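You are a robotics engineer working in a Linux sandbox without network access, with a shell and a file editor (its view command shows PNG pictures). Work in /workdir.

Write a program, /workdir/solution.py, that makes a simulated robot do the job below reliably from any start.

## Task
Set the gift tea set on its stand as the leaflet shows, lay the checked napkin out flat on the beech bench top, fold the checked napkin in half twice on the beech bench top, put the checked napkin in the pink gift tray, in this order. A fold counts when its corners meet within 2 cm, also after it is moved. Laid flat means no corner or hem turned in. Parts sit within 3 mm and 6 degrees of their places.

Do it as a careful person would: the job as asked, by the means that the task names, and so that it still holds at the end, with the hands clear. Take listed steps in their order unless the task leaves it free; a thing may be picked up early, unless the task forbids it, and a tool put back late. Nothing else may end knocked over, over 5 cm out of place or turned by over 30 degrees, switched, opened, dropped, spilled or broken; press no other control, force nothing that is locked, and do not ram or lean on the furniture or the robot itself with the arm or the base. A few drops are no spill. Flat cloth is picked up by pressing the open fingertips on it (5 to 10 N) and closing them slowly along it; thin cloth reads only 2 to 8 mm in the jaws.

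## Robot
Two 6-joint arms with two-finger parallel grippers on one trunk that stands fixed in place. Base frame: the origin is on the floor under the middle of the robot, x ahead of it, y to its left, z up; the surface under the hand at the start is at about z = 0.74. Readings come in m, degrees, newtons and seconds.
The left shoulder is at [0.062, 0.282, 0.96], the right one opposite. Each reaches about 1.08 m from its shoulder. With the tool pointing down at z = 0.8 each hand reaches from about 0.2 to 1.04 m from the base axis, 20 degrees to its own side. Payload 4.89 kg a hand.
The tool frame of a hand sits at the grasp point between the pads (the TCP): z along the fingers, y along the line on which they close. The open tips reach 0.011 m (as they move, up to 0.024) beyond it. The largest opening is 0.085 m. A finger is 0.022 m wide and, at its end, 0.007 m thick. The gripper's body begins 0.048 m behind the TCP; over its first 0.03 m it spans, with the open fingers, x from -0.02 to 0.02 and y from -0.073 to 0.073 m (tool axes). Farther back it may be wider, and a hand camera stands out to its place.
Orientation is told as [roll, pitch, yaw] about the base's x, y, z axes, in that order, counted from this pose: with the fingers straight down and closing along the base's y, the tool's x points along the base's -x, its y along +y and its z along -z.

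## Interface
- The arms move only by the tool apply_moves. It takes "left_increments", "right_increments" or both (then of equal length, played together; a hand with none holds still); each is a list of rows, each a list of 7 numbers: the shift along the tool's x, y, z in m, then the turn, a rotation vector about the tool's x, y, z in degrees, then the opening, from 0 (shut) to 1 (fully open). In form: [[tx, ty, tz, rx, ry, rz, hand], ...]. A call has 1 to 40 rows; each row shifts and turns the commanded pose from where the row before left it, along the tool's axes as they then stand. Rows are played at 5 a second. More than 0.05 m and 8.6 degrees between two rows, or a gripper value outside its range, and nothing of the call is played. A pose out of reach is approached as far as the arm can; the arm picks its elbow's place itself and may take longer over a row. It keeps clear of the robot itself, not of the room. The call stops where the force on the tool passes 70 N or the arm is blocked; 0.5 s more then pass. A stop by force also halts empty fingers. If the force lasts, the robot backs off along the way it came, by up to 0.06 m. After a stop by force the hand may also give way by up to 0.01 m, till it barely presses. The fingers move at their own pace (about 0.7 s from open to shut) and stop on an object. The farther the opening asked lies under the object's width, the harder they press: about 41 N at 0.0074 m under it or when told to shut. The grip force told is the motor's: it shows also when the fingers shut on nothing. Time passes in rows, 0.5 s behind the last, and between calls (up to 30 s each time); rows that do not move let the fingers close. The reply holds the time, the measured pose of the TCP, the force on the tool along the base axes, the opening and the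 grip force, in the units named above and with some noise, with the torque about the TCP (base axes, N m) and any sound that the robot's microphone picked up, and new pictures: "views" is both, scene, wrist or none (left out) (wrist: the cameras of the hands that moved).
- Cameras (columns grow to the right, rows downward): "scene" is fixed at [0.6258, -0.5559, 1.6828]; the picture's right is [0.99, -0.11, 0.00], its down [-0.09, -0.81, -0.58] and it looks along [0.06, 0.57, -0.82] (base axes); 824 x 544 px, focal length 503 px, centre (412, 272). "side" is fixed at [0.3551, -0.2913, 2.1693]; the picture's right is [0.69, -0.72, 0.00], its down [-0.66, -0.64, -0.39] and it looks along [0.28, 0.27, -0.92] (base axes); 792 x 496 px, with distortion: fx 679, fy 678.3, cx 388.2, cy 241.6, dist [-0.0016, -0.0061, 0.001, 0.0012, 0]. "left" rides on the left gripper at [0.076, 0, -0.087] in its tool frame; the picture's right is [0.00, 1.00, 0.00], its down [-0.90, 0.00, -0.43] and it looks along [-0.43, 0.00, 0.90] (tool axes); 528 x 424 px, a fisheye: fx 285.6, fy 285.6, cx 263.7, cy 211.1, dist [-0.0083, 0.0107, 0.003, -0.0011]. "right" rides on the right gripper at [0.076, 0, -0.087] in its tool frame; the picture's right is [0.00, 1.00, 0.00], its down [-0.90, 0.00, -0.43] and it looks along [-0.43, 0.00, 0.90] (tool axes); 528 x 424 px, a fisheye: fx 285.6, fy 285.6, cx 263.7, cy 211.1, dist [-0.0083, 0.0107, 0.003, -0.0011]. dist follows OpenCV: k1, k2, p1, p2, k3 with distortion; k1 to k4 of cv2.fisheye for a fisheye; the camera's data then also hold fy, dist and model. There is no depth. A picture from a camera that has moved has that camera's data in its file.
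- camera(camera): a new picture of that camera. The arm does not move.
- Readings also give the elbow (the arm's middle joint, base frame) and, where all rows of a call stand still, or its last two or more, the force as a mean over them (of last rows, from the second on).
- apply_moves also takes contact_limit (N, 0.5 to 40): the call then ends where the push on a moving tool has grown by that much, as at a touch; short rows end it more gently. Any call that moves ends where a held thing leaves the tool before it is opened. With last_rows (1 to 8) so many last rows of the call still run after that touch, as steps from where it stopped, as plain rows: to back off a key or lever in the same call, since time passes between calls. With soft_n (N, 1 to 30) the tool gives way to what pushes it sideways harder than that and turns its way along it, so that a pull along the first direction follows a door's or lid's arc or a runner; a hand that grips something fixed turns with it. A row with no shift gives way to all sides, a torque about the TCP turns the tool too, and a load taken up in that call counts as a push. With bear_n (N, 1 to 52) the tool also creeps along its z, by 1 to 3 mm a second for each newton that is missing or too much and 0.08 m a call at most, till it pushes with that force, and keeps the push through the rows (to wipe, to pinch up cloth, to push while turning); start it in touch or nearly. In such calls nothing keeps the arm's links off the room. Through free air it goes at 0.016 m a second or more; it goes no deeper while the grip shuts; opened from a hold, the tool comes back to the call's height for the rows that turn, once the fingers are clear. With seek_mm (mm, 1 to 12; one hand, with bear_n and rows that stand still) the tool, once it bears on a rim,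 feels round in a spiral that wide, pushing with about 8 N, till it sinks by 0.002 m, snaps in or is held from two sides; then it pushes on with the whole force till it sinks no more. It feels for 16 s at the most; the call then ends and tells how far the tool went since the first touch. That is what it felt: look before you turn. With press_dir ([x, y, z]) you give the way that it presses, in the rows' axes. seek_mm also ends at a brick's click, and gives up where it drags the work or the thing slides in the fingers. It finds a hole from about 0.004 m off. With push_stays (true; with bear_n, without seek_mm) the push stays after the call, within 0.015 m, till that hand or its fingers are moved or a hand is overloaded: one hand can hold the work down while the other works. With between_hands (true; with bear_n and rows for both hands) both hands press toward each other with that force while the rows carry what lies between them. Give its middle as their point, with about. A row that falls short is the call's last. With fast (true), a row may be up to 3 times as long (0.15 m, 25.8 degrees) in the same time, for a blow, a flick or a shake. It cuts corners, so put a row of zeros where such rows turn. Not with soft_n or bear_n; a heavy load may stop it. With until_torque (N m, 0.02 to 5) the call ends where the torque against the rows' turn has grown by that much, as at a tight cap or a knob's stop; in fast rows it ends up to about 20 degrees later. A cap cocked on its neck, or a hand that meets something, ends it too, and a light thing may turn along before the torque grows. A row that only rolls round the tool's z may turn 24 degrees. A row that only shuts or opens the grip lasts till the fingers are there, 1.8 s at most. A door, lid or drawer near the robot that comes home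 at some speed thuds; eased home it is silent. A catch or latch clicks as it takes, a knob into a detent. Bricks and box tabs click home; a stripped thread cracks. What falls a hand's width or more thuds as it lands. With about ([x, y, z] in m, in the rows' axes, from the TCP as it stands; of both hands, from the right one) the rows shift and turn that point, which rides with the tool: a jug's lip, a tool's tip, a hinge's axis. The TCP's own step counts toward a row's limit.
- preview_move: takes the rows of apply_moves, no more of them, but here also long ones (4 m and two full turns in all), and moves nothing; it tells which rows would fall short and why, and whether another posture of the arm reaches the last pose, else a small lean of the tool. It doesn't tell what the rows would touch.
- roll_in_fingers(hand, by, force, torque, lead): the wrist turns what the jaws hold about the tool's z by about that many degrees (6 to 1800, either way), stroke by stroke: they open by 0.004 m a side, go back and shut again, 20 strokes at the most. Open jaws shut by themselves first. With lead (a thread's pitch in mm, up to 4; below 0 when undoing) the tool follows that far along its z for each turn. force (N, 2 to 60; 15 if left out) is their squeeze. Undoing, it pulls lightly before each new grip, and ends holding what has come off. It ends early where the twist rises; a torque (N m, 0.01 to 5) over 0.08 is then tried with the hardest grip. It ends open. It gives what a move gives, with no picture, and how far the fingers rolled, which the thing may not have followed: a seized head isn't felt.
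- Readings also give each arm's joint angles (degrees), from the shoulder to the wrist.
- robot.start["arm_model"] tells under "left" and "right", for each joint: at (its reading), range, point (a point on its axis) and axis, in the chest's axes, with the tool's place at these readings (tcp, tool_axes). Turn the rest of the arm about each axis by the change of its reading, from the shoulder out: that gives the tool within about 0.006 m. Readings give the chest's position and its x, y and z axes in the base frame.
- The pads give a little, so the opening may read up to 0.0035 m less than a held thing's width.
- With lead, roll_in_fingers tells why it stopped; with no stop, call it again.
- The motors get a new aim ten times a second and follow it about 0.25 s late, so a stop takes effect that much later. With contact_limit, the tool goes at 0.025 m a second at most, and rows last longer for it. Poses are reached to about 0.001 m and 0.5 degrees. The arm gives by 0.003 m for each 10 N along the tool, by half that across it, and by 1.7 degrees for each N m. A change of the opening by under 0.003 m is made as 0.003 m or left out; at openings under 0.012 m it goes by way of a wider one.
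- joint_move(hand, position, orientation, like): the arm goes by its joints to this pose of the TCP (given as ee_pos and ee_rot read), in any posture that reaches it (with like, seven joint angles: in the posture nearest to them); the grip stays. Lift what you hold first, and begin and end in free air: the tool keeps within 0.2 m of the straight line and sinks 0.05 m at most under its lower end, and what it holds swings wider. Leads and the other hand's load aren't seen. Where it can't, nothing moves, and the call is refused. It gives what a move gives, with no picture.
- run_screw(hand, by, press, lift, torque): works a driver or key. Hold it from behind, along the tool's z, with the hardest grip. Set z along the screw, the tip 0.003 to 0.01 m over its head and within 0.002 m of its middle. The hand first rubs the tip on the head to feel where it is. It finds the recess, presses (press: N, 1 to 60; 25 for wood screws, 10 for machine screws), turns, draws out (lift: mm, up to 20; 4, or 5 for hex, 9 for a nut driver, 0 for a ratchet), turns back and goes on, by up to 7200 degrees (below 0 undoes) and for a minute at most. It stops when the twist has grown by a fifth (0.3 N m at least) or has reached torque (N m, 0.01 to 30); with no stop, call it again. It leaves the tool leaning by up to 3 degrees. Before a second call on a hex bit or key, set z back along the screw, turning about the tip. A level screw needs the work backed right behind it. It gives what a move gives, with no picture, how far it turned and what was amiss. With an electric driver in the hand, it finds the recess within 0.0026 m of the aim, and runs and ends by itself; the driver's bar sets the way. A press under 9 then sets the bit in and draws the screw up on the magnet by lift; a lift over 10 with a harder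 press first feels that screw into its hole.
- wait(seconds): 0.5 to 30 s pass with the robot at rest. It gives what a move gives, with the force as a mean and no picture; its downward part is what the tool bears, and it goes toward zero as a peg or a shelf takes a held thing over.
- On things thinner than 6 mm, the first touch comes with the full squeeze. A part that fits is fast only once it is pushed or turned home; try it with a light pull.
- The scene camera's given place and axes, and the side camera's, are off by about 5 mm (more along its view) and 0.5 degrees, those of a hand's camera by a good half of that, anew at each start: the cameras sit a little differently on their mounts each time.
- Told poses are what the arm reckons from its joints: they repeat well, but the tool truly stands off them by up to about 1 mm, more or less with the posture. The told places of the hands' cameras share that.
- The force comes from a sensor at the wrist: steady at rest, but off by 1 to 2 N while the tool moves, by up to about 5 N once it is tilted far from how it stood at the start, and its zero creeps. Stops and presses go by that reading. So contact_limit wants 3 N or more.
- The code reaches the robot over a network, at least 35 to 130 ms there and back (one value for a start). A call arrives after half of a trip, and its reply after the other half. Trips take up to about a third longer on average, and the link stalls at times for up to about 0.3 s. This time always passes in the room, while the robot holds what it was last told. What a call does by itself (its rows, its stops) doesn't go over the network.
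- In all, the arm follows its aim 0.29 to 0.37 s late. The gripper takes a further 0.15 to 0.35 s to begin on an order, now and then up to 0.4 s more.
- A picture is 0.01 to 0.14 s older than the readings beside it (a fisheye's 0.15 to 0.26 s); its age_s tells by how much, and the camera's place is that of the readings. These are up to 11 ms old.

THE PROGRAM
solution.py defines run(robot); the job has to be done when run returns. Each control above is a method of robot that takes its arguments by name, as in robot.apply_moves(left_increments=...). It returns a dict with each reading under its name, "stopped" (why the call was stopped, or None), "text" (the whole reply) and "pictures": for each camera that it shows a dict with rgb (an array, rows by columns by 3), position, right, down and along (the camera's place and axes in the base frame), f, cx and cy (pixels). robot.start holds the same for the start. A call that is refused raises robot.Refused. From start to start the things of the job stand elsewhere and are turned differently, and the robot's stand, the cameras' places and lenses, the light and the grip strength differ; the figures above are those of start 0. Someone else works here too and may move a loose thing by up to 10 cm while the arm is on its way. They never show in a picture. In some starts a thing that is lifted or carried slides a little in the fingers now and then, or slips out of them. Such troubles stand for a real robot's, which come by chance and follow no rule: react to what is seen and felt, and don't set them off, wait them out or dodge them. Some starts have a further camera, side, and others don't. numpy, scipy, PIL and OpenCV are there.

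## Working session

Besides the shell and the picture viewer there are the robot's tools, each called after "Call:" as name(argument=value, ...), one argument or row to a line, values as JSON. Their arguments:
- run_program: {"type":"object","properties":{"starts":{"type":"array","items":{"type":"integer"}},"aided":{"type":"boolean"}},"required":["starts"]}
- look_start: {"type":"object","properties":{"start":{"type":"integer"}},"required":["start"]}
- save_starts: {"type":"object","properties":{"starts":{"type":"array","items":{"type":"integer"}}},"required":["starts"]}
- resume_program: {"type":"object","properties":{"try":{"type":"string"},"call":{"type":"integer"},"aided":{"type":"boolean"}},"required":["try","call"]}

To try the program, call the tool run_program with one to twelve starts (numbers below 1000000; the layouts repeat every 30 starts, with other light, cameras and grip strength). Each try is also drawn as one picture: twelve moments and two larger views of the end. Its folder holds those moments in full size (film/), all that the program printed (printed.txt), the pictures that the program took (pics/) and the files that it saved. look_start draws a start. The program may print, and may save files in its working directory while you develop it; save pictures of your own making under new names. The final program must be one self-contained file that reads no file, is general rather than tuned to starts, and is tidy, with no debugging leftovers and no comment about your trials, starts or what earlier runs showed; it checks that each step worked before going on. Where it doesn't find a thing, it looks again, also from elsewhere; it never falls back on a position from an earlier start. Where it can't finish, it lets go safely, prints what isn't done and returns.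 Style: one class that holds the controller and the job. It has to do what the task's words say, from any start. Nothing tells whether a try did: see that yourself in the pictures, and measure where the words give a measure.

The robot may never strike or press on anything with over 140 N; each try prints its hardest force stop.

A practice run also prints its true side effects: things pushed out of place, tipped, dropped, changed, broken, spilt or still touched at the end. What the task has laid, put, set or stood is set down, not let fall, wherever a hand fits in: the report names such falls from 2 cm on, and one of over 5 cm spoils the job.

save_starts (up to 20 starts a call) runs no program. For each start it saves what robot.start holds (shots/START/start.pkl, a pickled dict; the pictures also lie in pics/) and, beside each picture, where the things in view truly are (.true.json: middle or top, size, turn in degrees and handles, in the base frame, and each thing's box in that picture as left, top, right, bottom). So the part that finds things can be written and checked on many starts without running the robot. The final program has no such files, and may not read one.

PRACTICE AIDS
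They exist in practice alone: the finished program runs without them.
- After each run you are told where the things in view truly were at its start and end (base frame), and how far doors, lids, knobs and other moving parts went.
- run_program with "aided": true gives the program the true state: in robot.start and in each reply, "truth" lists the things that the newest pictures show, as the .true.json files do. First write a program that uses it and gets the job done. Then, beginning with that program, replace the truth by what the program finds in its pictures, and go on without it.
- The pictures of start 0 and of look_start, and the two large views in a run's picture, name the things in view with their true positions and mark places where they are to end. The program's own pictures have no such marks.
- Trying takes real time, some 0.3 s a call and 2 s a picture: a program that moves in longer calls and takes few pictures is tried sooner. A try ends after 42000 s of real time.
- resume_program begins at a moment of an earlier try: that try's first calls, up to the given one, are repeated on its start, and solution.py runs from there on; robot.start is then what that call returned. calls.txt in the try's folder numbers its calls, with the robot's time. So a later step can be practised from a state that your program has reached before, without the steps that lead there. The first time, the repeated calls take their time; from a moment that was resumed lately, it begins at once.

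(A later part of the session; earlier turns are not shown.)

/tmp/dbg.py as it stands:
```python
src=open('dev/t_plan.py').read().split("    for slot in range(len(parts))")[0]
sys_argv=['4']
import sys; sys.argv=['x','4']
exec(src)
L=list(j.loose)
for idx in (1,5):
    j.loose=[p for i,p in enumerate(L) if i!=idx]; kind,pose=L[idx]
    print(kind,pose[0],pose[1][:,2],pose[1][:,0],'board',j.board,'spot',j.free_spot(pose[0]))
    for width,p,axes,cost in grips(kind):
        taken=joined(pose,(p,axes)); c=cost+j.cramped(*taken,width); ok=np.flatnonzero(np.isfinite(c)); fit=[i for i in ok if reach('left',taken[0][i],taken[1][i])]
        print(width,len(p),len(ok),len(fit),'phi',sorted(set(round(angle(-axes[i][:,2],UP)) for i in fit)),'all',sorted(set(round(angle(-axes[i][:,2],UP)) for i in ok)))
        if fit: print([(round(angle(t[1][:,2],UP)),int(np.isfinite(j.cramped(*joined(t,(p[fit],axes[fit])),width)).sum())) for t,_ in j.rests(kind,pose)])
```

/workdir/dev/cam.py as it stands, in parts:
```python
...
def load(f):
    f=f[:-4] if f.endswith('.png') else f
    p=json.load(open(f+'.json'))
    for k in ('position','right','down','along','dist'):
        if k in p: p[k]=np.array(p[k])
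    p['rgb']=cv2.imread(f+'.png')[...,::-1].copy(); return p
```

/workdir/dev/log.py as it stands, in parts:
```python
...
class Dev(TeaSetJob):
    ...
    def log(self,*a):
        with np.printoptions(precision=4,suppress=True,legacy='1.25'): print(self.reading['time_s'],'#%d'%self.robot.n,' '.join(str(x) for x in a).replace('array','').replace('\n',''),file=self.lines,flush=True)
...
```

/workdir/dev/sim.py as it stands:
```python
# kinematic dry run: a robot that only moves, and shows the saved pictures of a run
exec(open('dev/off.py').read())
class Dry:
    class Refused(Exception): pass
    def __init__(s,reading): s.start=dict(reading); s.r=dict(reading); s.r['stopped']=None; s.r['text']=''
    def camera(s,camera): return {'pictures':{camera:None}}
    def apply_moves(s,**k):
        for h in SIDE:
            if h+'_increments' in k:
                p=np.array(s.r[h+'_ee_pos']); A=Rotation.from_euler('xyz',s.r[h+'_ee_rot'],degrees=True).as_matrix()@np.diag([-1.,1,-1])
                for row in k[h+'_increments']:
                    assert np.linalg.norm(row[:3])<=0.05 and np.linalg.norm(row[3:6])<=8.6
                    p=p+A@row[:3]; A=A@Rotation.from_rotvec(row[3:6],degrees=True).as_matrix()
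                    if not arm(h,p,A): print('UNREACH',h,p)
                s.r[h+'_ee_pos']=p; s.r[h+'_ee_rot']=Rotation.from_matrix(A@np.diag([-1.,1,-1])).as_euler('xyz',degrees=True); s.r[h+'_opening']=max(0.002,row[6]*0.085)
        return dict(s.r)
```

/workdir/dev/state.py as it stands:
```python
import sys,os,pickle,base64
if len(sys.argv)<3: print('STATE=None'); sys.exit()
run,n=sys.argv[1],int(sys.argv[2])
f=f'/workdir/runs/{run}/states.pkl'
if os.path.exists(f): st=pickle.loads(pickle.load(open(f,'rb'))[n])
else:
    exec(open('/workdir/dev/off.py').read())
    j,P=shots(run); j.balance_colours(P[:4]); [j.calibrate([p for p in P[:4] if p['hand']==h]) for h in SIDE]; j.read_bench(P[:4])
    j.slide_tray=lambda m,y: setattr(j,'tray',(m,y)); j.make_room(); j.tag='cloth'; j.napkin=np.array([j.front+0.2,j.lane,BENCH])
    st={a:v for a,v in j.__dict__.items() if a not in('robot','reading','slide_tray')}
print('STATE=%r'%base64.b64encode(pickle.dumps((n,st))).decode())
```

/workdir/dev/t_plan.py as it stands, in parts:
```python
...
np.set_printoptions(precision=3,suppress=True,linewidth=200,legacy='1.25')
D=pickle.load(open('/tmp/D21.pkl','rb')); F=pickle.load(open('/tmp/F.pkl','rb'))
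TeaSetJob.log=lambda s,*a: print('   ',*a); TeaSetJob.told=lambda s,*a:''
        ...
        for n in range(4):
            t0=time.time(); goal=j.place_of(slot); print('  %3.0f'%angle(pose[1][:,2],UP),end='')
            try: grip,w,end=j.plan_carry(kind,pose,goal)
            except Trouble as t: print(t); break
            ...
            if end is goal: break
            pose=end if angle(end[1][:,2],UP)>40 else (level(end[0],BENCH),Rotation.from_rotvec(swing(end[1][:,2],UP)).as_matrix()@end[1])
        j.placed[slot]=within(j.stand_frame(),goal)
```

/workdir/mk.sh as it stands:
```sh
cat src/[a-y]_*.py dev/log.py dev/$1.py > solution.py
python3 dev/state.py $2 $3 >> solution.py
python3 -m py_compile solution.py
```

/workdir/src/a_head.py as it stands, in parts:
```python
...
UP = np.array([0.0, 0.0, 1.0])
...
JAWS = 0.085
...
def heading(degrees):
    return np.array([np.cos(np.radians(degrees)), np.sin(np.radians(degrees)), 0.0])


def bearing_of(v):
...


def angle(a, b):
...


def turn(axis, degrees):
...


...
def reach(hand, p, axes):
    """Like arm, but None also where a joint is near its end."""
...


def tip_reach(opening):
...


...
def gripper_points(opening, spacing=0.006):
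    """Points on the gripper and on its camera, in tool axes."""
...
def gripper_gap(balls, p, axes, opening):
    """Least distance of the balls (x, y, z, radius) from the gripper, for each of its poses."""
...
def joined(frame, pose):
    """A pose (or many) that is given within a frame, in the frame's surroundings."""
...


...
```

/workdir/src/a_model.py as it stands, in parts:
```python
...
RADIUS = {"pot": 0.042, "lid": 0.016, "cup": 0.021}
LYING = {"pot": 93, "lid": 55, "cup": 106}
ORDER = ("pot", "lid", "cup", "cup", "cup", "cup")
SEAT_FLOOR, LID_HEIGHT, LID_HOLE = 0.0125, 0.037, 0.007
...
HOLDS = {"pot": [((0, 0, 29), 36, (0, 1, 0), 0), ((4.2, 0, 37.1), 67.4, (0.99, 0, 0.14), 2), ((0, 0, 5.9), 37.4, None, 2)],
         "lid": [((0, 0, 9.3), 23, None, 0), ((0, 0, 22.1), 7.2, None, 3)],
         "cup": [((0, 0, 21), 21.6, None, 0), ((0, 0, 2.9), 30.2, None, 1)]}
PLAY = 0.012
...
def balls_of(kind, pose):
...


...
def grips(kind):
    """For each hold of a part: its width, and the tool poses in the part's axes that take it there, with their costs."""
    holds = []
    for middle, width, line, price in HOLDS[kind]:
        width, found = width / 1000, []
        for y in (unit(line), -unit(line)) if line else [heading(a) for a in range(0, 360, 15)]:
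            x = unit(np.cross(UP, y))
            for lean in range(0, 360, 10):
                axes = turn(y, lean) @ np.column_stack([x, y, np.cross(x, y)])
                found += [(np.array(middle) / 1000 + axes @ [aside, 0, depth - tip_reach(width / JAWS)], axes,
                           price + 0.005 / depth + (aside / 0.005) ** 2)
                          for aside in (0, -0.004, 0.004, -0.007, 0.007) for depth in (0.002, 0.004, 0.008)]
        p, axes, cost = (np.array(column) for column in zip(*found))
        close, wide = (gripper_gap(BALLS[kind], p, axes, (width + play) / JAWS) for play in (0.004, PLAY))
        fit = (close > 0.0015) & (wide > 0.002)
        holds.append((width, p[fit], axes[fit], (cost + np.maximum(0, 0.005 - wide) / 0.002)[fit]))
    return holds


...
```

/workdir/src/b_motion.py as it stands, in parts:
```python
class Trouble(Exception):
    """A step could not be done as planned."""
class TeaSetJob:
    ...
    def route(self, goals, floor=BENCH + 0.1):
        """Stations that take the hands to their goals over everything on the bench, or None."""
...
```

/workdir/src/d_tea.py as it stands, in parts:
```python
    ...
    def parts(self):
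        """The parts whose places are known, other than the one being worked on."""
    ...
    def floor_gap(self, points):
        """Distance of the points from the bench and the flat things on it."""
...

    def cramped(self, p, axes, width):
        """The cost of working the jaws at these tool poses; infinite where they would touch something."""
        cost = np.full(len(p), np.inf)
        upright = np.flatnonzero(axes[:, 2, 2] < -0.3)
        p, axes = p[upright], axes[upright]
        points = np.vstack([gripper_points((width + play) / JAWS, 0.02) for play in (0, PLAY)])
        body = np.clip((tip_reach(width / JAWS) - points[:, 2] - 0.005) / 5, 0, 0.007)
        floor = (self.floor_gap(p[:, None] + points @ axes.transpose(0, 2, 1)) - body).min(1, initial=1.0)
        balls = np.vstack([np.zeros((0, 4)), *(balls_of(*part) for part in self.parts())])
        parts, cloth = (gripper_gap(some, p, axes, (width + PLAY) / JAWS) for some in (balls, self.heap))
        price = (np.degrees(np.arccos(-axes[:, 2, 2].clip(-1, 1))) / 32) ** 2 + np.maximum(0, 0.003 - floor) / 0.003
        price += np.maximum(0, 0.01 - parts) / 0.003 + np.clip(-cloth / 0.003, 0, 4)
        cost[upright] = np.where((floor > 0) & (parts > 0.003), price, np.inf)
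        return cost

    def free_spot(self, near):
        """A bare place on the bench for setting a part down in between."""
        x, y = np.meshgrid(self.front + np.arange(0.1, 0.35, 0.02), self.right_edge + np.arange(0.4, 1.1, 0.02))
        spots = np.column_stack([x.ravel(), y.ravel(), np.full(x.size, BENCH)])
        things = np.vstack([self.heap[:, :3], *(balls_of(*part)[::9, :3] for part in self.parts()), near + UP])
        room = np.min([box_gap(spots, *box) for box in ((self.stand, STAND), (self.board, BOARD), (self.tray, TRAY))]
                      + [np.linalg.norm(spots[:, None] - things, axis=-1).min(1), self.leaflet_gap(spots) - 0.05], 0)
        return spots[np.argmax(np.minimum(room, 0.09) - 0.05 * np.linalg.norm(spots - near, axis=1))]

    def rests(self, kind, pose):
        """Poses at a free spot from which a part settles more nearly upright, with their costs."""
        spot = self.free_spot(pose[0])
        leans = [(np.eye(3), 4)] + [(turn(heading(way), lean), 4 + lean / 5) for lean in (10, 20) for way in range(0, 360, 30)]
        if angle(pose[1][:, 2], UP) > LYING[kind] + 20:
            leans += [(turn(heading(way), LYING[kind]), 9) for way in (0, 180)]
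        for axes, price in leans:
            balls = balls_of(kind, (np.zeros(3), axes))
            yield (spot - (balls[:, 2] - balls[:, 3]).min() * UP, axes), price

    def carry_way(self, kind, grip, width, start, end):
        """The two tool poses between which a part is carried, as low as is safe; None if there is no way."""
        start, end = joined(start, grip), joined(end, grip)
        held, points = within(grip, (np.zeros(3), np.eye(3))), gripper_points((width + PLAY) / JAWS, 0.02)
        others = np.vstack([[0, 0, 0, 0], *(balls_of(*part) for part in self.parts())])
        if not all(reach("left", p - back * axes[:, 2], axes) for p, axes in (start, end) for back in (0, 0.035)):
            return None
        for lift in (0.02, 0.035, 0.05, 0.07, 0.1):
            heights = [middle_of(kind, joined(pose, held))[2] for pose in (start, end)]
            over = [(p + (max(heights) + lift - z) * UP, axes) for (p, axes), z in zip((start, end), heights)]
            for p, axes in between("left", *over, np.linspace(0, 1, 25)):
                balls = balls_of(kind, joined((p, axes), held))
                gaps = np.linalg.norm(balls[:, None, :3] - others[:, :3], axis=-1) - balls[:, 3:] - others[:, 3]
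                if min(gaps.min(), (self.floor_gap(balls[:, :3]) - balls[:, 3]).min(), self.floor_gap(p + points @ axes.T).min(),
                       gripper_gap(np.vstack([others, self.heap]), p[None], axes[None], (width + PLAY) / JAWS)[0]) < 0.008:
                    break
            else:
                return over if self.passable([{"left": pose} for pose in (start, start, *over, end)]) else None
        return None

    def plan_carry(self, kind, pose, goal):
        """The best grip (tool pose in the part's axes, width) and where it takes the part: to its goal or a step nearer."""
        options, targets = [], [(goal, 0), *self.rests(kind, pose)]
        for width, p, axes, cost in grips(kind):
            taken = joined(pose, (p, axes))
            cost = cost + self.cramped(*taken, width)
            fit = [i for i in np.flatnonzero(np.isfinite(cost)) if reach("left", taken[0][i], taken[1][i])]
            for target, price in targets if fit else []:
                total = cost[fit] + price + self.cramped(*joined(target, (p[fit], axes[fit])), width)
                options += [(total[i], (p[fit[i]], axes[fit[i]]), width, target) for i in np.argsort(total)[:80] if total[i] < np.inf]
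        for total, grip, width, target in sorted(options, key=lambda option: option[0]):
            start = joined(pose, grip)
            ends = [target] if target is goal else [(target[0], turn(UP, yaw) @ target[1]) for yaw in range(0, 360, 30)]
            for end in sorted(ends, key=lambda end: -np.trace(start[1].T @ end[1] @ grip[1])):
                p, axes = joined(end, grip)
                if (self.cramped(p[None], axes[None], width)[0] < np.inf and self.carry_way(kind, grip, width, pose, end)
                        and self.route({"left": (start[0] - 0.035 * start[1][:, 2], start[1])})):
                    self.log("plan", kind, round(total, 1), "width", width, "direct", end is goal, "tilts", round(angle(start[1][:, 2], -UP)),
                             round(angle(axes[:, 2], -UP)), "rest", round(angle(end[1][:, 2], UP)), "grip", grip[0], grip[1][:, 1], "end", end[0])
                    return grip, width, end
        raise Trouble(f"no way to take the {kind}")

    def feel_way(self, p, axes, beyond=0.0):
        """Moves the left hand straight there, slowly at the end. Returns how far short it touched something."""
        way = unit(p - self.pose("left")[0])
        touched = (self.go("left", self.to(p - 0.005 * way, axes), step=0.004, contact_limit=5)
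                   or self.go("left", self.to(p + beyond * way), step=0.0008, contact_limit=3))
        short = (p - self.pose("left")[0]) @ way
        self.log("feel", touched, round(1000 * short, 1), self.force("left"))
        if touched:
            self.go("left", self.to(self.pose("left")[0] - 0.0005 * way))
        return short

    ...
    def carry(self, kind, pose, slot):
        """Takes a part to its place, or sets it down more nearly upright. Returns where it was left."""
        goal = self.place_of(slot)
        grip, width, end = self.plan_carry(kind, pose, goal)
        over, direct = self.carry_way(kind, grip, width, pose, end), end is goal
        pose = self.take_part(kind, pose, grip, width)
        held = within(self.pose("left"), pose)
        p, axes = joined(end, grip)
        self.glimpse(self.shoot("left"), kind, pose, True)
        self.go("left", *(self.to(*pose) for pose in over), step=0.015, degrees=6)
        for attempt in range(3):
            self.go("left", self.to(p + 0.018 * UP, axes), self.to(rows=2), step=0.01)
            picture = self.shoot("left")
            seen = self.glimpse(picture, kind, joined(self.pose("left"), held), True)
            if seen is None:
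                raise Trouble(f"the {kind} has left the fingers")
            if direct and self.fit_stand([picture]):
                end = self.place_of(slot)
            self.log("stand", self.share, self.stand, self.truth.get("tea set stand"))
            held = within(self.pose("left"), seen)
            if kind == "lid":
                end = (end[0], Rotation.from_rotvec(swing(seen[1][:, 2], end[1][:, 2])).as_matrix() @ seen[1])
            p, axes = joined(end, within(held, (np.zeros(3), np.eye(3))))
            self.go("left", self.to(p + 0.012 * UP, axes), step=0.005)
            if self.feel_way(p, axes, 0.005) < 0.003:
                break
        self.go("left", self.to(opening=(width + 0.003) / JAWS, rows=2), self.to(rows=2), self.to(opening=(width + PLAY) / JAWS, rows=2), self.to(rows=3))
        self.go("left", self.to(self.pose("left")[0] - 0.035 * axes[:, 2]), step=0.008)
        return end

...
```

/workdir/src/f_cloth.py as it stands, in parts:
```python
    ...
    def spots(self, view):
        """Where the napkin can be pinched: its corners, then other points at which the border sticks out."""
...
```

```bash
cd /workdir && python3 - <<'EOF'
s=open('src/a_model.py').read()
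s=s.replace(''', ((0, 0, 22.1), 7.2, None, 3)],''','],')
s=s.replace("price + 0.005 / depth + (aside / 0.005) ** 2)","price + 0.005 / depth + (aside / 0.005) ** 2 + 0.3 * abs(y[0]))")
s=s.replace('''LYING = {"pot": 93, "lid": 55, "cup": 106}''','''LYING = {"pot": 93, "lid": 55, "cup": 106}
RIGHTING = {"pot": (8, 15, 22), "lid": (8, 15), "cup": (15, 25, 35, 45)}''')
open('src/a_model.py','w').write(s)
s=open('src/d_tea.py').read()
a=s.index("    def cramped");b=s.index("    def free_spot")
s=s[:a]+'''    def cramped(self, p, axes, width):
        """The cost of working the jaws at these tool poses; infinite where they would touch something."""
        cost, fit = np.full(len(p), np.inf), np.flatnonzero(axes[:, 2, 2] < -0.3)
        points = np.vstack([gripper_points((width + play) / JAWS, 0.1) for play in (0, PLAY)])
        margin = np.clip((tip_reach(width / JAWS) - points[:, 2] - 0.005) / 5, 0, 0.007)
        floor = (self.floor_gap(p[fit, None] + points @ axes[fit].transpose(0, 2, 1)) - margin).min(1, initial=1.0)
        fit, floor = fit[floor > 0], floor[floor > 0]
        balls = self.obstacles()
        shut, wide, cloth = (gripper_gap(some[np.linalg.norm(some[:, :3] - p[0], axis=1) < 0.17], p[fit], axes[fit], (width + play) / JAWS)
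                             for some, play in ((balls, 0), (balls, PLAY), (self.heap, PLAY)))
        price = (np.degrees(np.arccos(-axes[fit, 2, 2].clip(-1, 1))) / 32) ** 2 + np.maximum(0, 0.003 - floor) / 0.003
        price += np.maximum(0, 0.01 - wide) / 0.003 + np.clip(-cloth / 0.003, 0, 4)
        cost[fit] = np.where((shut > -0.0005) & (wide > 0.0025), price, np.inf)
        return cost

    def obstacles(self):
        return np.vstack([np.zeros(4), *(balls_of(*part) for part in self.parts())])

'''+s[b:]
s=s.replace("things = np.vstack([self.heap[:, :3], *(balls_of(*part)[::9, :3] for part in self.parts()), near + UP])","things = np.vstack([self.heap, self.obstacles()])[:, :3]")
s=s.replace("others = np.vstack([[0, 0, 0, 0], *(balls_of(*part) for part in self.parts())])","others = self.obstacles()")
s=s.replace("0.05 * np.linalg.norm(spots - near, axis=1))]","0.03 * np.linalg.norm(spots - near, axis=1) - 0.03 * spots[:, 0])]")
a=s.index("        leans = [(np.eye(3), 4)]");b=s.index("        for axes, price in leans")
s=s[:a]+'''        way = bearing_of(pose[1][2]) - 90
        leans = [(np.eye(3), 4)] + [(turn(heading(way + aside), lean), 4 + lean / 7) for lean in RIGHTING[kind] for aside in (-30, 0, 30)]
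        if angle(pose[1][2], UP) > LYING[kind] + 20:
            leans += [(turn(heading(side), LYING[kind]), 9) for side in ((way,) if kind == "lid" else (0, 180))]
'''+s[b:]
a=s.index("    def plan_carry");b=s.index("    def feel_way")
s=s[:a]+'''    def carries(self, kind, pose, goal):
        """Grips (tool pose in the part's axes, width) and the poses to which they could take a part, best first."""
        holds = []
        for width, p, axes, cost in grips(kind):
            taken = joined(pose, (p, axes))
            cost = cost + self.cramped(*taken, width)
            fit = [i for i in np.flatnonzero(cost < cost.min() + 12) if reach("left", taken[0][i], taken[1][i])]
            holds += [(width, p[fit], axes[fit], cost[fit])] * bool(fit)
        for targets, limit in (([(goal, 0)], 6), ([(goal, 0), *self.rests(kind, pose)], np.inf)):
            options = []
            for (width, p, axes, cost), (target, price) in itertools.product(holds, targets):
                total = cost + price + self.cramped(*joined(target, (p, axes)), width)
                options += [(total[i], (p[i], axes[i]), width, target) for i in np.argsort(total)[:80] if total[i] < limit]
            for total, grip, width, target in sorted(options, key=lambda option: option[0]):
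                self.total = total
                ends = [target] if target is goal else [(target[0], turn(UP, yaw) @ target[1]) for yaw in range(0, 360, 30)]
                yield from ((grip, width, end) for end in sorted(ends, key=lambda end: -np.trace(pose[1].T @ end[1])))

    def plan_carry(self, kind, pose, goal):
        for grip, width, end in self.carries(kind, pose, goal):
            (p, axes), (p1, axes1) = joined(pose, grip), joined(end, grip)
            over = self.cramped(p1[None], axes1[None], width)[0] < np.inf and self.carry_way(kind, grip, width, pose, end)
            if over and self.route({"left": (p - 0.035 * axes[:, 2], axes)}):
                self.log("plan", kind, round(self.total, 1), "width", round(width, 3), "direct", end is goal, "tilts", round(angle(axes[:, 2], -UP)),
                         round(angle(axes1[:, 2], -UP)), "rest", round(angle(end[1][:, 2], UP)), "grip", grip[0], grip[1][:, 1], "end", end[0])
                return grip, width, over, end
        raise Trouble(f"no way to take the {kind}")

'''+s[b:]
s=s.replace('''        grip, width, end = self.plan_carry(kind, pose, goal)
        over, direct = self.carry_way(kind, grip, width, pose, end), end is goal
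''','''        if angle(pose[1][:, 2], UP) < 3:
            pose = (pose[0], turn(UP, bearing_of(pose[1][:, 0])))
        grip, width, over, end = self.plan_carry(kind, pose, goal)
        direct = end is goal
''')
open('src/d_tea.py','w').write(s)
s=open('dev/t_plan.py').read()
s=s.replace("grip,w,end=","grip,w,over,end=").replace("print('  %3.0f'%angle(pose[1][:,2],UP),end='')","print('  %3.0f'%angle(pose[1][:,2],UP),end='')\n            if angle(pose[1][:,2],UP)<3: pose=(pose[0],turn(UP,bearing_of(pose[1][:,0])))").replace("angle(end[1][:,2],UP)>40","angle(end[1][:,2],UP)>50")
open('dev/t_plan.py','w').write(s)
EOF
export OMP_NUM_THREADS=1; python3 dev/t_plan.py 0 3 4 7 8 > /tmp/a.txt & python3 dev/t_plan.py 11 19 24 25 22 > /tmp/b.txt; wait; cat /tmp/a.txt /tmp/b.txt | grep -v "cup 0.[67]\|pot 0.[67]" | cut -c1-150
```

```text
pot [870, 1080, 8762] 1.1770994663238525
lid [12960] 0.6019167900085449
cup [3478, 9728] 1.2097914218902588
021_start0
   93    plan pot 9.4 width 0.067 direct True tilts 34 60 rest 0 grip [0.004 0.013 0.04 ] [-0.99  0.   -0.14] end [0.588 0.296 0.752]
    0    plan lid 5.3 width 0.023 direct True tilts 0 0 rest 0 grip [0.    0.    0.031] [0. 1. 0.] end [0.588 0.296 0.789]
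   44    plan cup 1.7 width 0.022 direct True tilts 25 20 rest 0 grip [-0.005 -0.001  0.036] [-0.259  0.966  0.   ] end [0.529 0.365 0.752]
021_start3
   56    plan lid 16.7 width 0.023 direct False tilts 20 42 rest 8 grip [-0.012  0.     0.029] [ 0.  1. -0.] end [0.439 0.092 0.741]
    0    plan lid 4.4 width 0.023 direct True tilts 0 0 rest 0 grip [0.    0.    0.031] [0. 1. 0.] end [0.459 0.294 0.789]
   40    plan cup 2.7 width 0.022 direct True tilts 21 20 rest 0 grip [-0.006 -0.003  0.04 ] [-0.5    0.866 -0.   ] end [0.393 0.232 0.752]
021_start4
  124    plan lid 15.5 width 0.023 direct False tilts 34 36 rest 55 grip [-0.019  0.011  0.009] [0.5   0.866 0.   ] end [0.49  0.46  0.746]
   55    plan lid 7.5 width 0.023 direct True tilts 45 10 rest 0 grip [-0.007  0.002  0.03 ] [ 0.259  0.966 -0.   ] end [0.464 0.242 0.789]
  106    plan cup 9.8 width 0.022 direct True tilts 57 50 rest 0 grip [-0.01   0.017  0.032] [ 0.866  0.5   -0.   ] end [0.547 0.203 0.752]
   43    plan cup 1.7 width 0.022 direct True tilts 23 20 rest 0 grip [-0.005 -0.003  0.036] [-0.5    0.866 -0.   ] end [0.525 0.246 0.752]
  107    plan cup 14.8 width 0.022 direct False tilts 27 45 rest 35 grip [-0.011  0.019  0.025] [ 0.866  0.5   -0.   ] end [0.49  0.46  0.748]
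021_start7
  176    plan pot 17.9 width 0.037 direct False tilts 51 39 rest 93 grip [ 0.004  0.014 -0.006] [-0.966  0.259  0.   ] end [0.541 0.631 0.759]
   93    plan pot 7.2 width 0.067 direct True tilts 43 50 rest 0 grip [0.003 0.007 0.043] [-0.99  0.   -0.14] end [0.549 0.432 0.752]
  126no way to take the lid
   39    plan cup 1.8 width 0.022 direct True tilts 25 20 rest 0 grip [ 0.005 -0.003  0.036] [0.5   0.866 0.   ] end [0.505 0.512 0.752]
021_start8
   94    plan pot 10.5 width 0.067 direct True tilts 53 41 rest 0 grip [ 0.003 -0.014  0.042] [-0.99 -0.   -0.14] end [0.537 0.277 0.752]
    0    plan lid 5.2 width 0.023 direct True tilts 0 0 rest 0 grip [0.    0.    0.031] [0. 1. 0.] end [0.537 0.277 0.789]
  106    plan cup 14.3 width 0.022 direct False tilts 47 45 rest 15 grip [-0.01   0.018  0.028] [ 0.866  0.5   -0.   ] end [0.49  0.48  0.743]
pot [870, 1080, 8762] 1.1668057441711426
lid [12960] 0.6334309577941895
cup [3478, 9728] 1.1552329063415527
021_start11
    0    plan lid 5.8 width 0.023 direct True tilts 0 0 rest 0 grip [0.    0.    0.031] [-0.707  0.707  0.   ] end [0.522 0.325 0.789]
   50    plan cup 2.1 width 0.022 direct True tilts 20 30 rest 0 grip [-0.007 -0.004  0.035] [ 0.5   -0.866  0.   ] end [0.577 0.253 0.752]
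021_start19
   94no way to take the pot
    0    plan lid 5.2 width 0.023 direct True tilts 0 0 rest 0 grip [0.    0.    0.031] [0. 1. 0.] end [0.393 0.161 0.789]
   41    plan cup 1.5 width 0.022 direct True tilts 22 20 rest 0 grip [ 0.005 -0.     0.036] [-0. -1. -0.] end [0.339 0.134 0.752]
021_start24
   94    plan pot 9.3 width 0.067 direct True tilts 47 50 rest 0 grip [ 0.003 -0.012  0.042] [0.99 0.   0.14] end [0.513 0.331 0.752]
    1    plan lid 5.2 width 0.023 direct True tilts 0 0 rest 0 grip [0.    0.    0.031] [0. 1. 0.] end [0.513 0.331 0.789]
   49    plan cup 2.2 width 0.022 direct True tilts 32 20 rest 0 grip [ 0.005 -0.003  0.036] [-0.5   -0.866  0.   ] end [0.525 0.241 0.752]
021_start25
    0    plan lid 5.3 width 0.023 direct True tilts 0 0 rest 0 grip [0.    0.    0.031] [0. 1. 0.] end [0.518 0.336 0.789]
   50    plan cup 2.1 width 0.022 direct True tilts 30 20 rest 0 grip [ 0.005 -0.003  0.036] [-0.5   -0.866  0.   ] end [0.443 0.387 0.752]
   37    plan cup 1.6 width 0.022 direct True tilts 21 20 rest 0 grip [0.005 0.003 0.036] [-0.5    0.866  0.   ] end [0.487 0.25  0.752]
021_start22
    0    plan lid 5.3 width 0.023 direct True tilts 0 0 rest 0 grip [0.    0.    0.031] [0. 1. 0.] end [0.396 0.247 0.789]
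    1    plan cup 0.8 width 0.022 direct True tilts 10 10 rest 0 grip [ 0.003 -0.     0.037] [0. 1. 0.] end [0.323 0.302 0.752]
  106    plan cup 15.7 width 0.03 direct False tilts 27 45 rest 35 grip [-0.009  0.016  0.01 ] [-0.866 -0.5   -0.   ] end [0.408 0.05  0.748]
```

```bash
cd /workdir && python3 - <<'EOF'
s=open('src/d_tea.py').read()
s=s.replace('''        leans = [(np.eye(3), 4)] +''','''        leans = [(np.eye(3), 4), (pose[1], 22)] +''')
s=s.replace("key=lambda end: -np.trace(pose[1].T @ end[1])))","key=lambda end: 20 * end[1][0, 2] * (end[1][2, 2] < 0.65) - np.trace(pose[1].T @ end[1])))")
open('src/d_tea.py','w').write(s)
EOF
export OMP_NUM_THREADS=1; sed -i "s/sys.argv=\['x','4'\]/sys.argv=['x',sys.argv[1]]; IDX=0 if sys.argv[1]=='19' else 1/; s/for idx in (1,5)/for idx in (IDX,)/" /tmp/dbg.py; python3 /tmp/dbg.py 19 | tail -n +4 & python3 /tmp/dbg.py 7 | tail -n +4; wait; python3 dev/t_plan.py 7 19 | grep -v "cup 0.[67]\|pot 0.[67]" | cut -c1-150
```

```text
021_start19
pot [0.648 0.074 0.759] [ 0.929 -0.363 -0.064] [ 0.31   0.863 -0.4  ] board (array([0.568, 0.194, 0.74 ]), 90.0) spot [ 0.388 -0.073  0.74 ]
0.036 870 0 0 phi [] all []
0.0674 1080 0 0 phi [] all []
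0.037399999999999996 8762 403 201 phi [50, 60, 70, 80, 90, 100, 110, 120, 130, 140, 150, 160] all [40, 50, 60, 70, 80, 90, 100, 110, 120, 130, 140, 150, 160]
[(0, 0), (94, 201), (8, 0), (8, 0), (8, 0), (15, 0), (15, 0), (15, 0), (22, 0), (22, 0), (22, 0)]
021_start7
lid [0.816 0.342 0.756] [ 0.809 -0.083 -0.582] [-0.556  0.211 -0.804] board (array([0.717, 0.394, 0.74 ]), 90.0) spot [0.541 0.631 0.74 ]
0.023 12960 304 203 phi [100, 110, 120, 130, 140, 150, 160, 170] all [90, 100, 110, 120, 130, 140, 150, 160, 170]
[(0, 0), (126, 203), (8, 0), (8, 0), (8, 0), (15, 0), (15, 0), (15, 0), (55, 5)]
pot [870, 1080, 8762] 0.765272855758667
lid [12960] 0.5829493999481201
cup [3478, 9728] 1.1984312534332275
021_start7
  176    plan pot 17.9 width 0.037 direct False tilts 51 39 rest 93 grip [ 0.004  0.014 -0.006] [-0.966  0.259  0.   ] end [0.541 0.631 0.759]
   93    plan pot 7.2 width 0.067 direct True tilts 43 50 rest 0 grip [0.003 0.007 0.043] [-0.99  0.   -0.14] end [0.549 0.432 0.752]
  126    plan lid 23.4 width 0.023 direct False tilts 8 8 rest 126 grip [-0.015  0.    -0.003] [-0. -1.  0.] end [0.541 0.631 0.756]
      slow 8.230828046798706
  126    plan lid 15.3 width 0.023 direct False tilts 36 35 rest 55 grip [-0.021  0.006  0.009] [0.259 0.966 0.   ] end [0.541 0.631 0.745]
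   55    plan lid 7.4 width 0.023 direct True tilts 45 10 rest 0 grip [-0.007  0.002  0.03 ] [ 0.259  0.966 -0.   ] end [0.549 0.432 0.789]
   39    plan cup 1.8 width 0.022 direct True tilts 25 20 rest 0 grip [ 0.005 -0.003  0.036] [0.5   0.866 0.   ] end [0.505 0.512 0.752]
021_start19
   94    plan pot 25.0 width 0.037 direct False tilts 9 9 rest 94 grip [-0.007  0.013  0.003] [0.866 0.5   0.   ] end [ 0.388 -0.073  0.759]
   94    plan pot 25.0 width 0.037 direct False tilts 9 9 rest 94 grip [-0.007  0.013  0.003] [-0.866 -0.5   -0.   ] end [ 0.388 -0.073  0.759]
   94    plan pot 25.0 width 0.037 direct False tilts 9 9 rest 94 grip [-0.007  0.013  0.003] [-0.866 -0.5   -0.   ] end [ 0.388 -0.073  0.759]
   94    plan pot 25.0 width 0.037 direct False tilts 9 9 rest 94 grip [-0.007  0.013  0.003] [-0.866 -0.5   -0.   ] end [ 0.388 -0.073  0.759]
    0    plan lid 5.2 width 0.023 direct True tilts 0 0 rest 0 grip [0.    0.    0.031] [0. 1. 0.] end [0.393 0.161 0.789]
   41    plan cup 1.5 width 0.022 direct True tilts 22 20 rest 0 grip [ 0.005 -0.     0.036] [-0. -1. -0.] end [0.339 0.134 0.752]
```

```bash
cd /workdir && python3 - <<'EOF'
import pickle,numpy as np
for f in pickle.load(open('/tmp/F.pkl','rb')):
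    if f['t']['tilt']>80 and f['kind']!='lid': print(f['run'],f['kind'],f['pose'][1][2].round(2))
s=open('src/d_tea.py').read()
s=s.replace('''        if angle(pose[1][2], UP) > LYING[kind] + 20:
            leans += [(turn(heading(side), LYING[kind]), 9) for side in ((way,) if kind == "lid" else (0, 180))]
''','''        price = 9 if angle(pose[1][2], UP) > LYING[kind] + 20 else 17
        leans += [(turn(heading(side), LYING[kind]), price) for side in ((way,) if kind == "lid" else (0, 180))]
''').replace("(pose[1], 22)]","(pose[1], 26)]")
open('src/d_tea.py','w').write(s)
EOF
export OMP_NUM_THREADS=1; python3 dev/t_plan.py 7 19 | grep -v "cup 0.[67]\|pot 0.[67]" | cut -c1-150; sh mk.sh m6; cat lg.sh
```

```text
021_start0 pot [-0.18  0.98 -0.06]
021_start4 cup [-0.37  0.89 -0.28]
021_start4 cup [-0.41  0.87 -0.29]
021_start7 pot [ 0.06 -0.04 -1.  ]
021_start8 pot [-0.21 -0.98 -0.07]
021_start8 cup [-0.36  0.89 -0.28]
021_start19 pot [-0.4   0.91 -0.06]
021_start24 pot [ 0.21 -0.97 -0.07]
021_start22 cup [-0.39  0.88 -0.28]
pot [870, 1080, 8762] 1.0479736328125
lid [12960] 0.6712541580200195
cup [3478, 9728] 1.2442288398742676
021_start7
  176    plan pot 17.9 width 0.037 direct False tilts 51 39 rest 93 grip [ 0.004  0.014 -0.006] [-0.966  0.259  0.   ] end [0.541 0.631 0.759]
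   93    plan pot 7.2 width 0.067 direct True tilts 43 50 rest 0 grip [0.003 0.007 0.043] [-0.99  0.   -0.14] end [0.549 0.432 0.752]
  126    plan lid 27.4 width 0.023 direct False tilts 8 8 rest 126 grip [-0.015  0.    -0.003] [-0. -1.  0.] end [0.541 0.631 0.756]
      slow 8.518608331680298
  126    plan lid 15.3 width 0.023 direct False tilts 36 35 rest 55 grip [-0.021  0.006  0.009] [0.259 0.966 0.   ] end [0.541 0.631 0.745]
   55    plan lid 7.4 width 0.023 direct True tilts 45 10 rest 0 grip [-0.007  0.002  0.03 ] [ 0.259  0.966 -0.   ] end [0.549 0.432 0.789]
   39    plan cup 1.8 width 0.022 direct True tilts 25 20 rest 0 grip [ 0.005 -0.003  0.036] [0.5   0.866 0.   ] end [0.505 0.512 0.752]
021_start19
   94    plan pot 20.9 width 0.037 direct False tilts 9 15 rest 93 grip [-0.004  0.014  0.002] [ 0.966  0.259 -0.   ] end [ 0.388 -0.073  0.759]
   93    plan pot 7.2 width 0.067 direct True tilts 43 50 rest 0 grip [0.003 0.007 0.043] [-0.99  0.   -0.14] end [0.393 0.161 0.752]
    0    plan lid 5.2 width 0.023 direct True tilts 0 0 rest 0 grip [0.    0.    0.031] [0. 1. 0.] end [0.393 0.161 0.789]
   41    plan cup 1.5 width 0.022 direct True tilts 22 20 rest 0 grip [ 0.005 -0.     0.036] [-0. -1. -0.] end [0.339 0.134 0.752]
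# usage: sh lg.sh RUN  -> one short line per step
python3 - "$@" <<'P'
import sys,re,glob
for f in sorted(glob.glob('/workdir/runs/%s*/log.txt'%sys.argv[1])):
    out=[]
    for l in open(f):
        w=l.split()
        if len(w)<3: continue
        n,k=w[1],w[2]
        if k=='area': out.append('%s a%.2f'%(n,float(w[3])))
        elif k in('pair','draw','second'): out.append(k)
        elif k=='TROUBLE': out.append('T('+' '.join(w[3:9])+')')
        elif k=='NAP':
            m=re.search(r'NAP ([a-z]+ ?\d?) .*\]\] \[(.*)\] ',l); out.append('\n    %s %s[%s] h%s'%(n,m[1],m[2],re.findall(r', (-?\d+)\]',l)[:4]))
        elif k=='Traceback': out.append('\n    EXC '+'>'.join(re.findall(r', in (\w+)',l)[2:])+' '+l.strip()[-60:])
    print(f.split('/')[3],' '.join(out).replace("'",''))
P
```

```bash
cd /workdir && python3 - <<'EOF'
s=open('src/a_model.py').read()
s=s.replace('LYING = {"pot": 93, "lid": 55, "cup": 106}','LYING = {"pot": (93, 78), "lid": (55, None), "cup": (106, 113)}')
open('src/a_model.py','w').write(s)
s=open('src/d_tea.py').read()
a=s.index("        way = bearing_of(pose[1][2]) - 90");b=s.index("        for axes, price in leans")
s=s[:a]+'''        (tilt, side), way = LYING[kind], bearing_of(pose[1][2])
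        leans = [(np.eye(3), 4), (pose[1], 26)]
        leans += [(turn(heading(way + aside - 90), lean), 4 + lean / 7) for lean in RIGHTING[kind] for aside in (-30, 0, 30)]
        leans += [(turn(heading(up - 90), tilt), 9 if angle(pose[1][2], UP) > tilt + 20 else 17) for up in ((side, -side) if side else (way,))]
'''+s[b:]
open('src/d_tea.py','w').write(s)
EOF
sh mk.sh m6; cat > dev/tl.sh <<'EOF'
# usage: sh dev/tl.sh RUN_startN [grep]  -> tea log without shots
grep -v " shot " /workdir/runs/$1/log.txt | grep -E "${2:-.}" | sed -E 's/  +/ /g; s/\[ /[/g; s/ \]/]/g; s/np.float(32|64)//g' | cut -d' ' -f2- | cut -c1-${3:-210}
EOF
```

```text
(no output)
```

Call:
run_program(
  starts=[0,3,4,7],
  aided=true,
)

```text
start 0: the program ran to its end; ended at 498 s after 264 calls; force stops 0; side effects: none; picture: runs/041_start0/film.png
truly, at the start (base frame, m): tea set stand middle [0.565, 0.295, 0.747], turned -86.0 degrees; gift teapot middle [0.808, 0.175, 0.757], turned 9.0 degrees; coiled teapot lid middle [0.752, 0.293, 0.759], turned -90.0 degrees; gift teacup middle [0.757, 0.474, 0.756], turned 49.0 degrees; gift teacup middle [0.673, 0.411, 0.764], turned -32.0 degrees; gift teacup middle [0.68, 0.241, 0.764], turned -102.0 degrees; gift teacup middle [0.789, 0.416, 0.764], turned 83.0 degrees; checked napkin middle [0.654, 0.094, 0.761], its own corners [[0.59, 0.073, 0.74], [0.684, 0.013, 0.745], [0.765, 0.105, 0.741], [0.559, 0.181, 0.741]], 34% lying open; beech bench top top [0.83, 0.245, 0.74], turned -90.0 degrees; tray top [0.625, -0.258, 0.744], turned -87.0 degrees; pink gift tray middle [0.625, -0.258, 0.751], turned -87.0 degrees; board of tea things middle [0.72, 0.345, 0.746], turned -90.0 degrees
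truly, at the end (base frame, m): tea set stand middle [0.565, 0.295, 0.747], turned -86.0 degrees; gift teapot middle [0.59, 0.292, 0.774], turned -87.0 degrees; coiled teapot lid middle [0.752, 0.293, 0.759], turned -90.0 degrees; gift teacup middle [0.757, 0.474, 0.756], turned 49.0 degrees; gift teacup middle [0.673, 0.411, 0.764], turned -32.0 degrees; gift teacup middle [0.68, 0.241, 0.764], turned -102.0 degrees; gift teacup middle [0.789, 0.416, 0.764], turned 83.0 degrees; checked napkin middle [0.654, 0.094, 0.761], its own corners [[0.59, 0.073, 0.74], [0.684, 0.013, 0.745], [0.765, 0.105, 0.741], [0.559, 0.181, 0.741]], 34% lying open; beech bench top top [0.83, 0.245, 0.74], turned -90.0 degrees; tray top [0.625, -0.258, 0.744], turned -87.0 degrees; board of tea things middle [0.72, 0.345, 0.746], turned -90.0 degrees; pink gift tray middle [0.625, -0.258, 0.751], turned -87.0 degrees
Trouble('the pot could not be set in its place')

start 3: the program ran to its end; ended at 511 s after 266 calls; force stops 0; side effects: none; picture: runs/041_start3/film.png
truly, at the start (base frame, m): tea set stand middle [0.435, 0.298, 0.747], turned -100.0 degrees; gift teapot middle [0.568, 0.258, 0.777], turned 143.0 degrees; coiled teapot lid middle [0.67, 0.167, 0.752], turned -143.0 degrees; gift teacup middle [0.584, 0.383, 0.764], turned -90.0 degrees; gift teacup middle [0.584, 0.325, 0.764], turned -90.0 degrees; gift teacup middle [0.679, 0.24, 0.764], turned -71.0 degrees; gift teacup middle [0.556, 0.166, 0.756], turned -141.0 degrees; checked napkin middle [0.624, 0.056, 0.756], its own corners [[0.549, 0.047, 0.741], [0.661, -0.007, 0.741], [0.733, 0.07, 0.741], [0.557, 0.153, 0.741]], 28% lying open; beech bench top top [0.73, 0.195, 0.74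], turned -90.0 degrees; tray top [0.536, -0.187, 0.744], turned -66.0 degrees; board of tea things middle [0.62, 0.295, 0.746], turned -90.0 degrees; pink gift tray middle [0.536, -0.187, 0.751], turned -66.0 degrees; tea set leaflet middle [0.948, 0.191, 0.873], turned -86.0 degrees
truly, at the end (base frame, m): tea set stand middle [0.435, 0.298, 0.747], turned -100.0 degrees; gift teapot middle [0.457, 0.289, 0.774], turned -99.0 degrees; coiled teapot lid middle [0.67, 0.167, 0.752], turned -143.0 degrees; gift teacup middle [0.584, 0.383, 0.764], turned -90.0 degrees; gift teacup middle [0.584, 0.325, 0.764], turned -90.0 degrees; gift teacup middle [0.679, 0.24, 0.764], turned -71.0 degrees; gift teacup middle [0.556, 0.166, 0.756], turned -141.0 degrees; checked napkin middle [0.624, 0.056, 0.756], its own corners [[0.549, 0.047, 0.741], [0.661, -0.007, 0.741], [0.733, 0.07, 0.741], [0.557, 0.153, 0.741]], 28% lying open; beech bench top top [0.73, 0.195, 0.74], turned -90.0 degrees; tray top [0.536, -0.187, 0.744], turned -66.0 degrees; board of tea things middle [0.62, 0.295, 0.746], turned -90.0 degrees; pink gift tray middle [0.536, -0.187, 0.751], turned -66.0 degrees
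Trouble('the pot could not be set in its place')

start 4: the program ran to its end; ended at 561 s after 300 calls; force stops 0; side effects: none; picture: runs/041_start4/film.png
truly, at the start (base frame, m): tea set stand middle [0.485, 0.252, 0.747], turned 118.0 degrees; gift teapot middle [0.679, 0.384, 0.777], turned 57.0 degrees; coiled teapot lid middle [0.776, 0.316, 0.748], turned 115.0 degrees; gift teacup middle [0.593, 0.487, 0.752], turned -177.0 degrees; gift teacup middle [0.706, 0.474, 0.756], turned 44.0 degrees; gift teacup middle [0.62, 0.27, 0.764], turned -12.0 degrees; gift teacup middle [0.766, 0.24, 0.752], turned 98.0 degrees; checked napkin middle [0.71, 0.069, 0.756], its own corners [[0.611, 0.043, 0.744], [0.758, 0.027, 0.744], [0.8, 0.046, 0.741], [0.634, 0.165, 0.741]], 32% lying open; beech bench top top [0.78, 0.245, 0.74], turned -90.0 degrees; tray top [0.562, -0.121, 0.744], turned -101.0 degrees; pink gift tray middle [0.562, -0.121, 0.751], turned -101.0 degrees; board of tea things middle [0.67, 0.345, 0.746], turned -90.0 degrees; tea set leaflet middle [0.989, 0.289, 0.873], turned -100.0 degrees
truly, at the end (base frame, m): tea set stand middle [0.485, 0.252, 0.747], turned 118.0 degrees; gift teapot middle [0.461, 0.245, 0.774], turned 118.0 degrees; coiled teapot lid middle [0.463, 0.241, 0.8], turned 132.0 degrees; gift teacup middle [0.502, 0.289, 0.761], turned 117.0 degrees; gift teacup middle [0.478, 0.332, 0.761], turned 118.0 degrees; gift teacup middle [0.547, 0.204, 0.761], turned 118.0 degrees; gift teacup middle [0.524, 0.247, 0.761], turned 117.0 degrees; checked napkin middle [0.71, 0.069, 0.756], its own corners [[0.611, 0.043, 0.744], [0.758, 0.027, 0.744], [0.8, 0.046, 0.741], [0.634, 0.165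, 0.741]], 32% lying open; beech bench top top [0.78, 0.245, 0.74], turned -90.0 degrees; tray top [0.562, -0.121, 0.744], turned -101.0 degrees; board of tea things middle [0.67, 0.345, 0.746], turned -90.0 degrees; pink gift tray middle [0.562, -0.121, 0.751], turned -101.0 degrees
  return _methods._mean(a, axis=axis, dtype=dtype,
  ret = ret.dtype.type(ret / rcount)

start 7: the program ran to its end; ended at 516 s after 265 calls; force stops 0; side effects: none; picture: runs/041_start7/film.png
truly, at the start (base frame, m): tea set stand middle [0.527, 0.438, 0.747], turned -99.0 degrees; gift teapot middle [0.864, 0.465, 0.761], turned -101.0 degrees; coiled teapot lid middle [0.826, 0.341, 0.748], turned -32.0 degrees; gift teacup middle [0.637, 0.512, 0.757], turned 57.0 degrees; gift teacup middle [0.789, 0.286, 0.764], turned 132.0 degrees; gift teacup middle [0.669, 0.371, 0.764], turned -177.0 degrees; gift teacup middle [0.745, 0.34, 0.764], turned -179.0 degrees; checked napkin middle [0.661, 0.104, 0.758], its own corners [[0.612, 0.091, 0.743], [0.716, 0.054, 0.741], [0.759, 0.141, 0.741], [0.572, 0.182, 0.741]], 27% lying open; beech bench top top [0.83, 0.295, 0.74], turned -90.0 degrees; tray top [0.655, -0.167, 0.744], turned -84.0 degrees; pink gift tray middle [0.655, -0.167, 0.751], turned -84.0 degrees; board of tea things middle [0.72, 0.395, 0.746], turned -90.0 degrees
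truly, at the end (base frame, m): tea set stand middle [0.527, 0.438, 0.747], turned -99.0 degrees; gift teapot middle [0.55, 0.429, 0.774], turned -99.0 degrees; coiled teapot lid middle [0.826, 0.341, 0.748], turned -32.0 degrees; gift teacup middle [0.637, 0.512, 0.757], turned 57.0 degrees; gift teacup middle [0.789, 0.286, 0.764], turned 132.0 degrees; gift teacup middle [0.669, 0.371, 0.764], turned -177.0 degrees; gift teacup middle [0.745, 0.34, 0.764], turned -179.0 degrees; checked napkin middle [0.661, 0.104, 0.758], its own corners [[0.612, 0.091, 0.743], [0.716, 0.054, 0.741], [0.759, 0.141, 0.741], [0.572, 0.182, 0.741]], 27% lying open; beech bench top top [0.83, 0.295, 0.74], turned -90.0 degrees; tray top [0.655, -0.167, 0.744], turned -84.0 degrees; board of tea things middle [0.72, 0.395, 0.746], turned -90.0 degrees; pink gift tray middle [0.655, -0.167, 0.751], turned -84.0 degrees
Trouble('the pot could not be set in its place')
```

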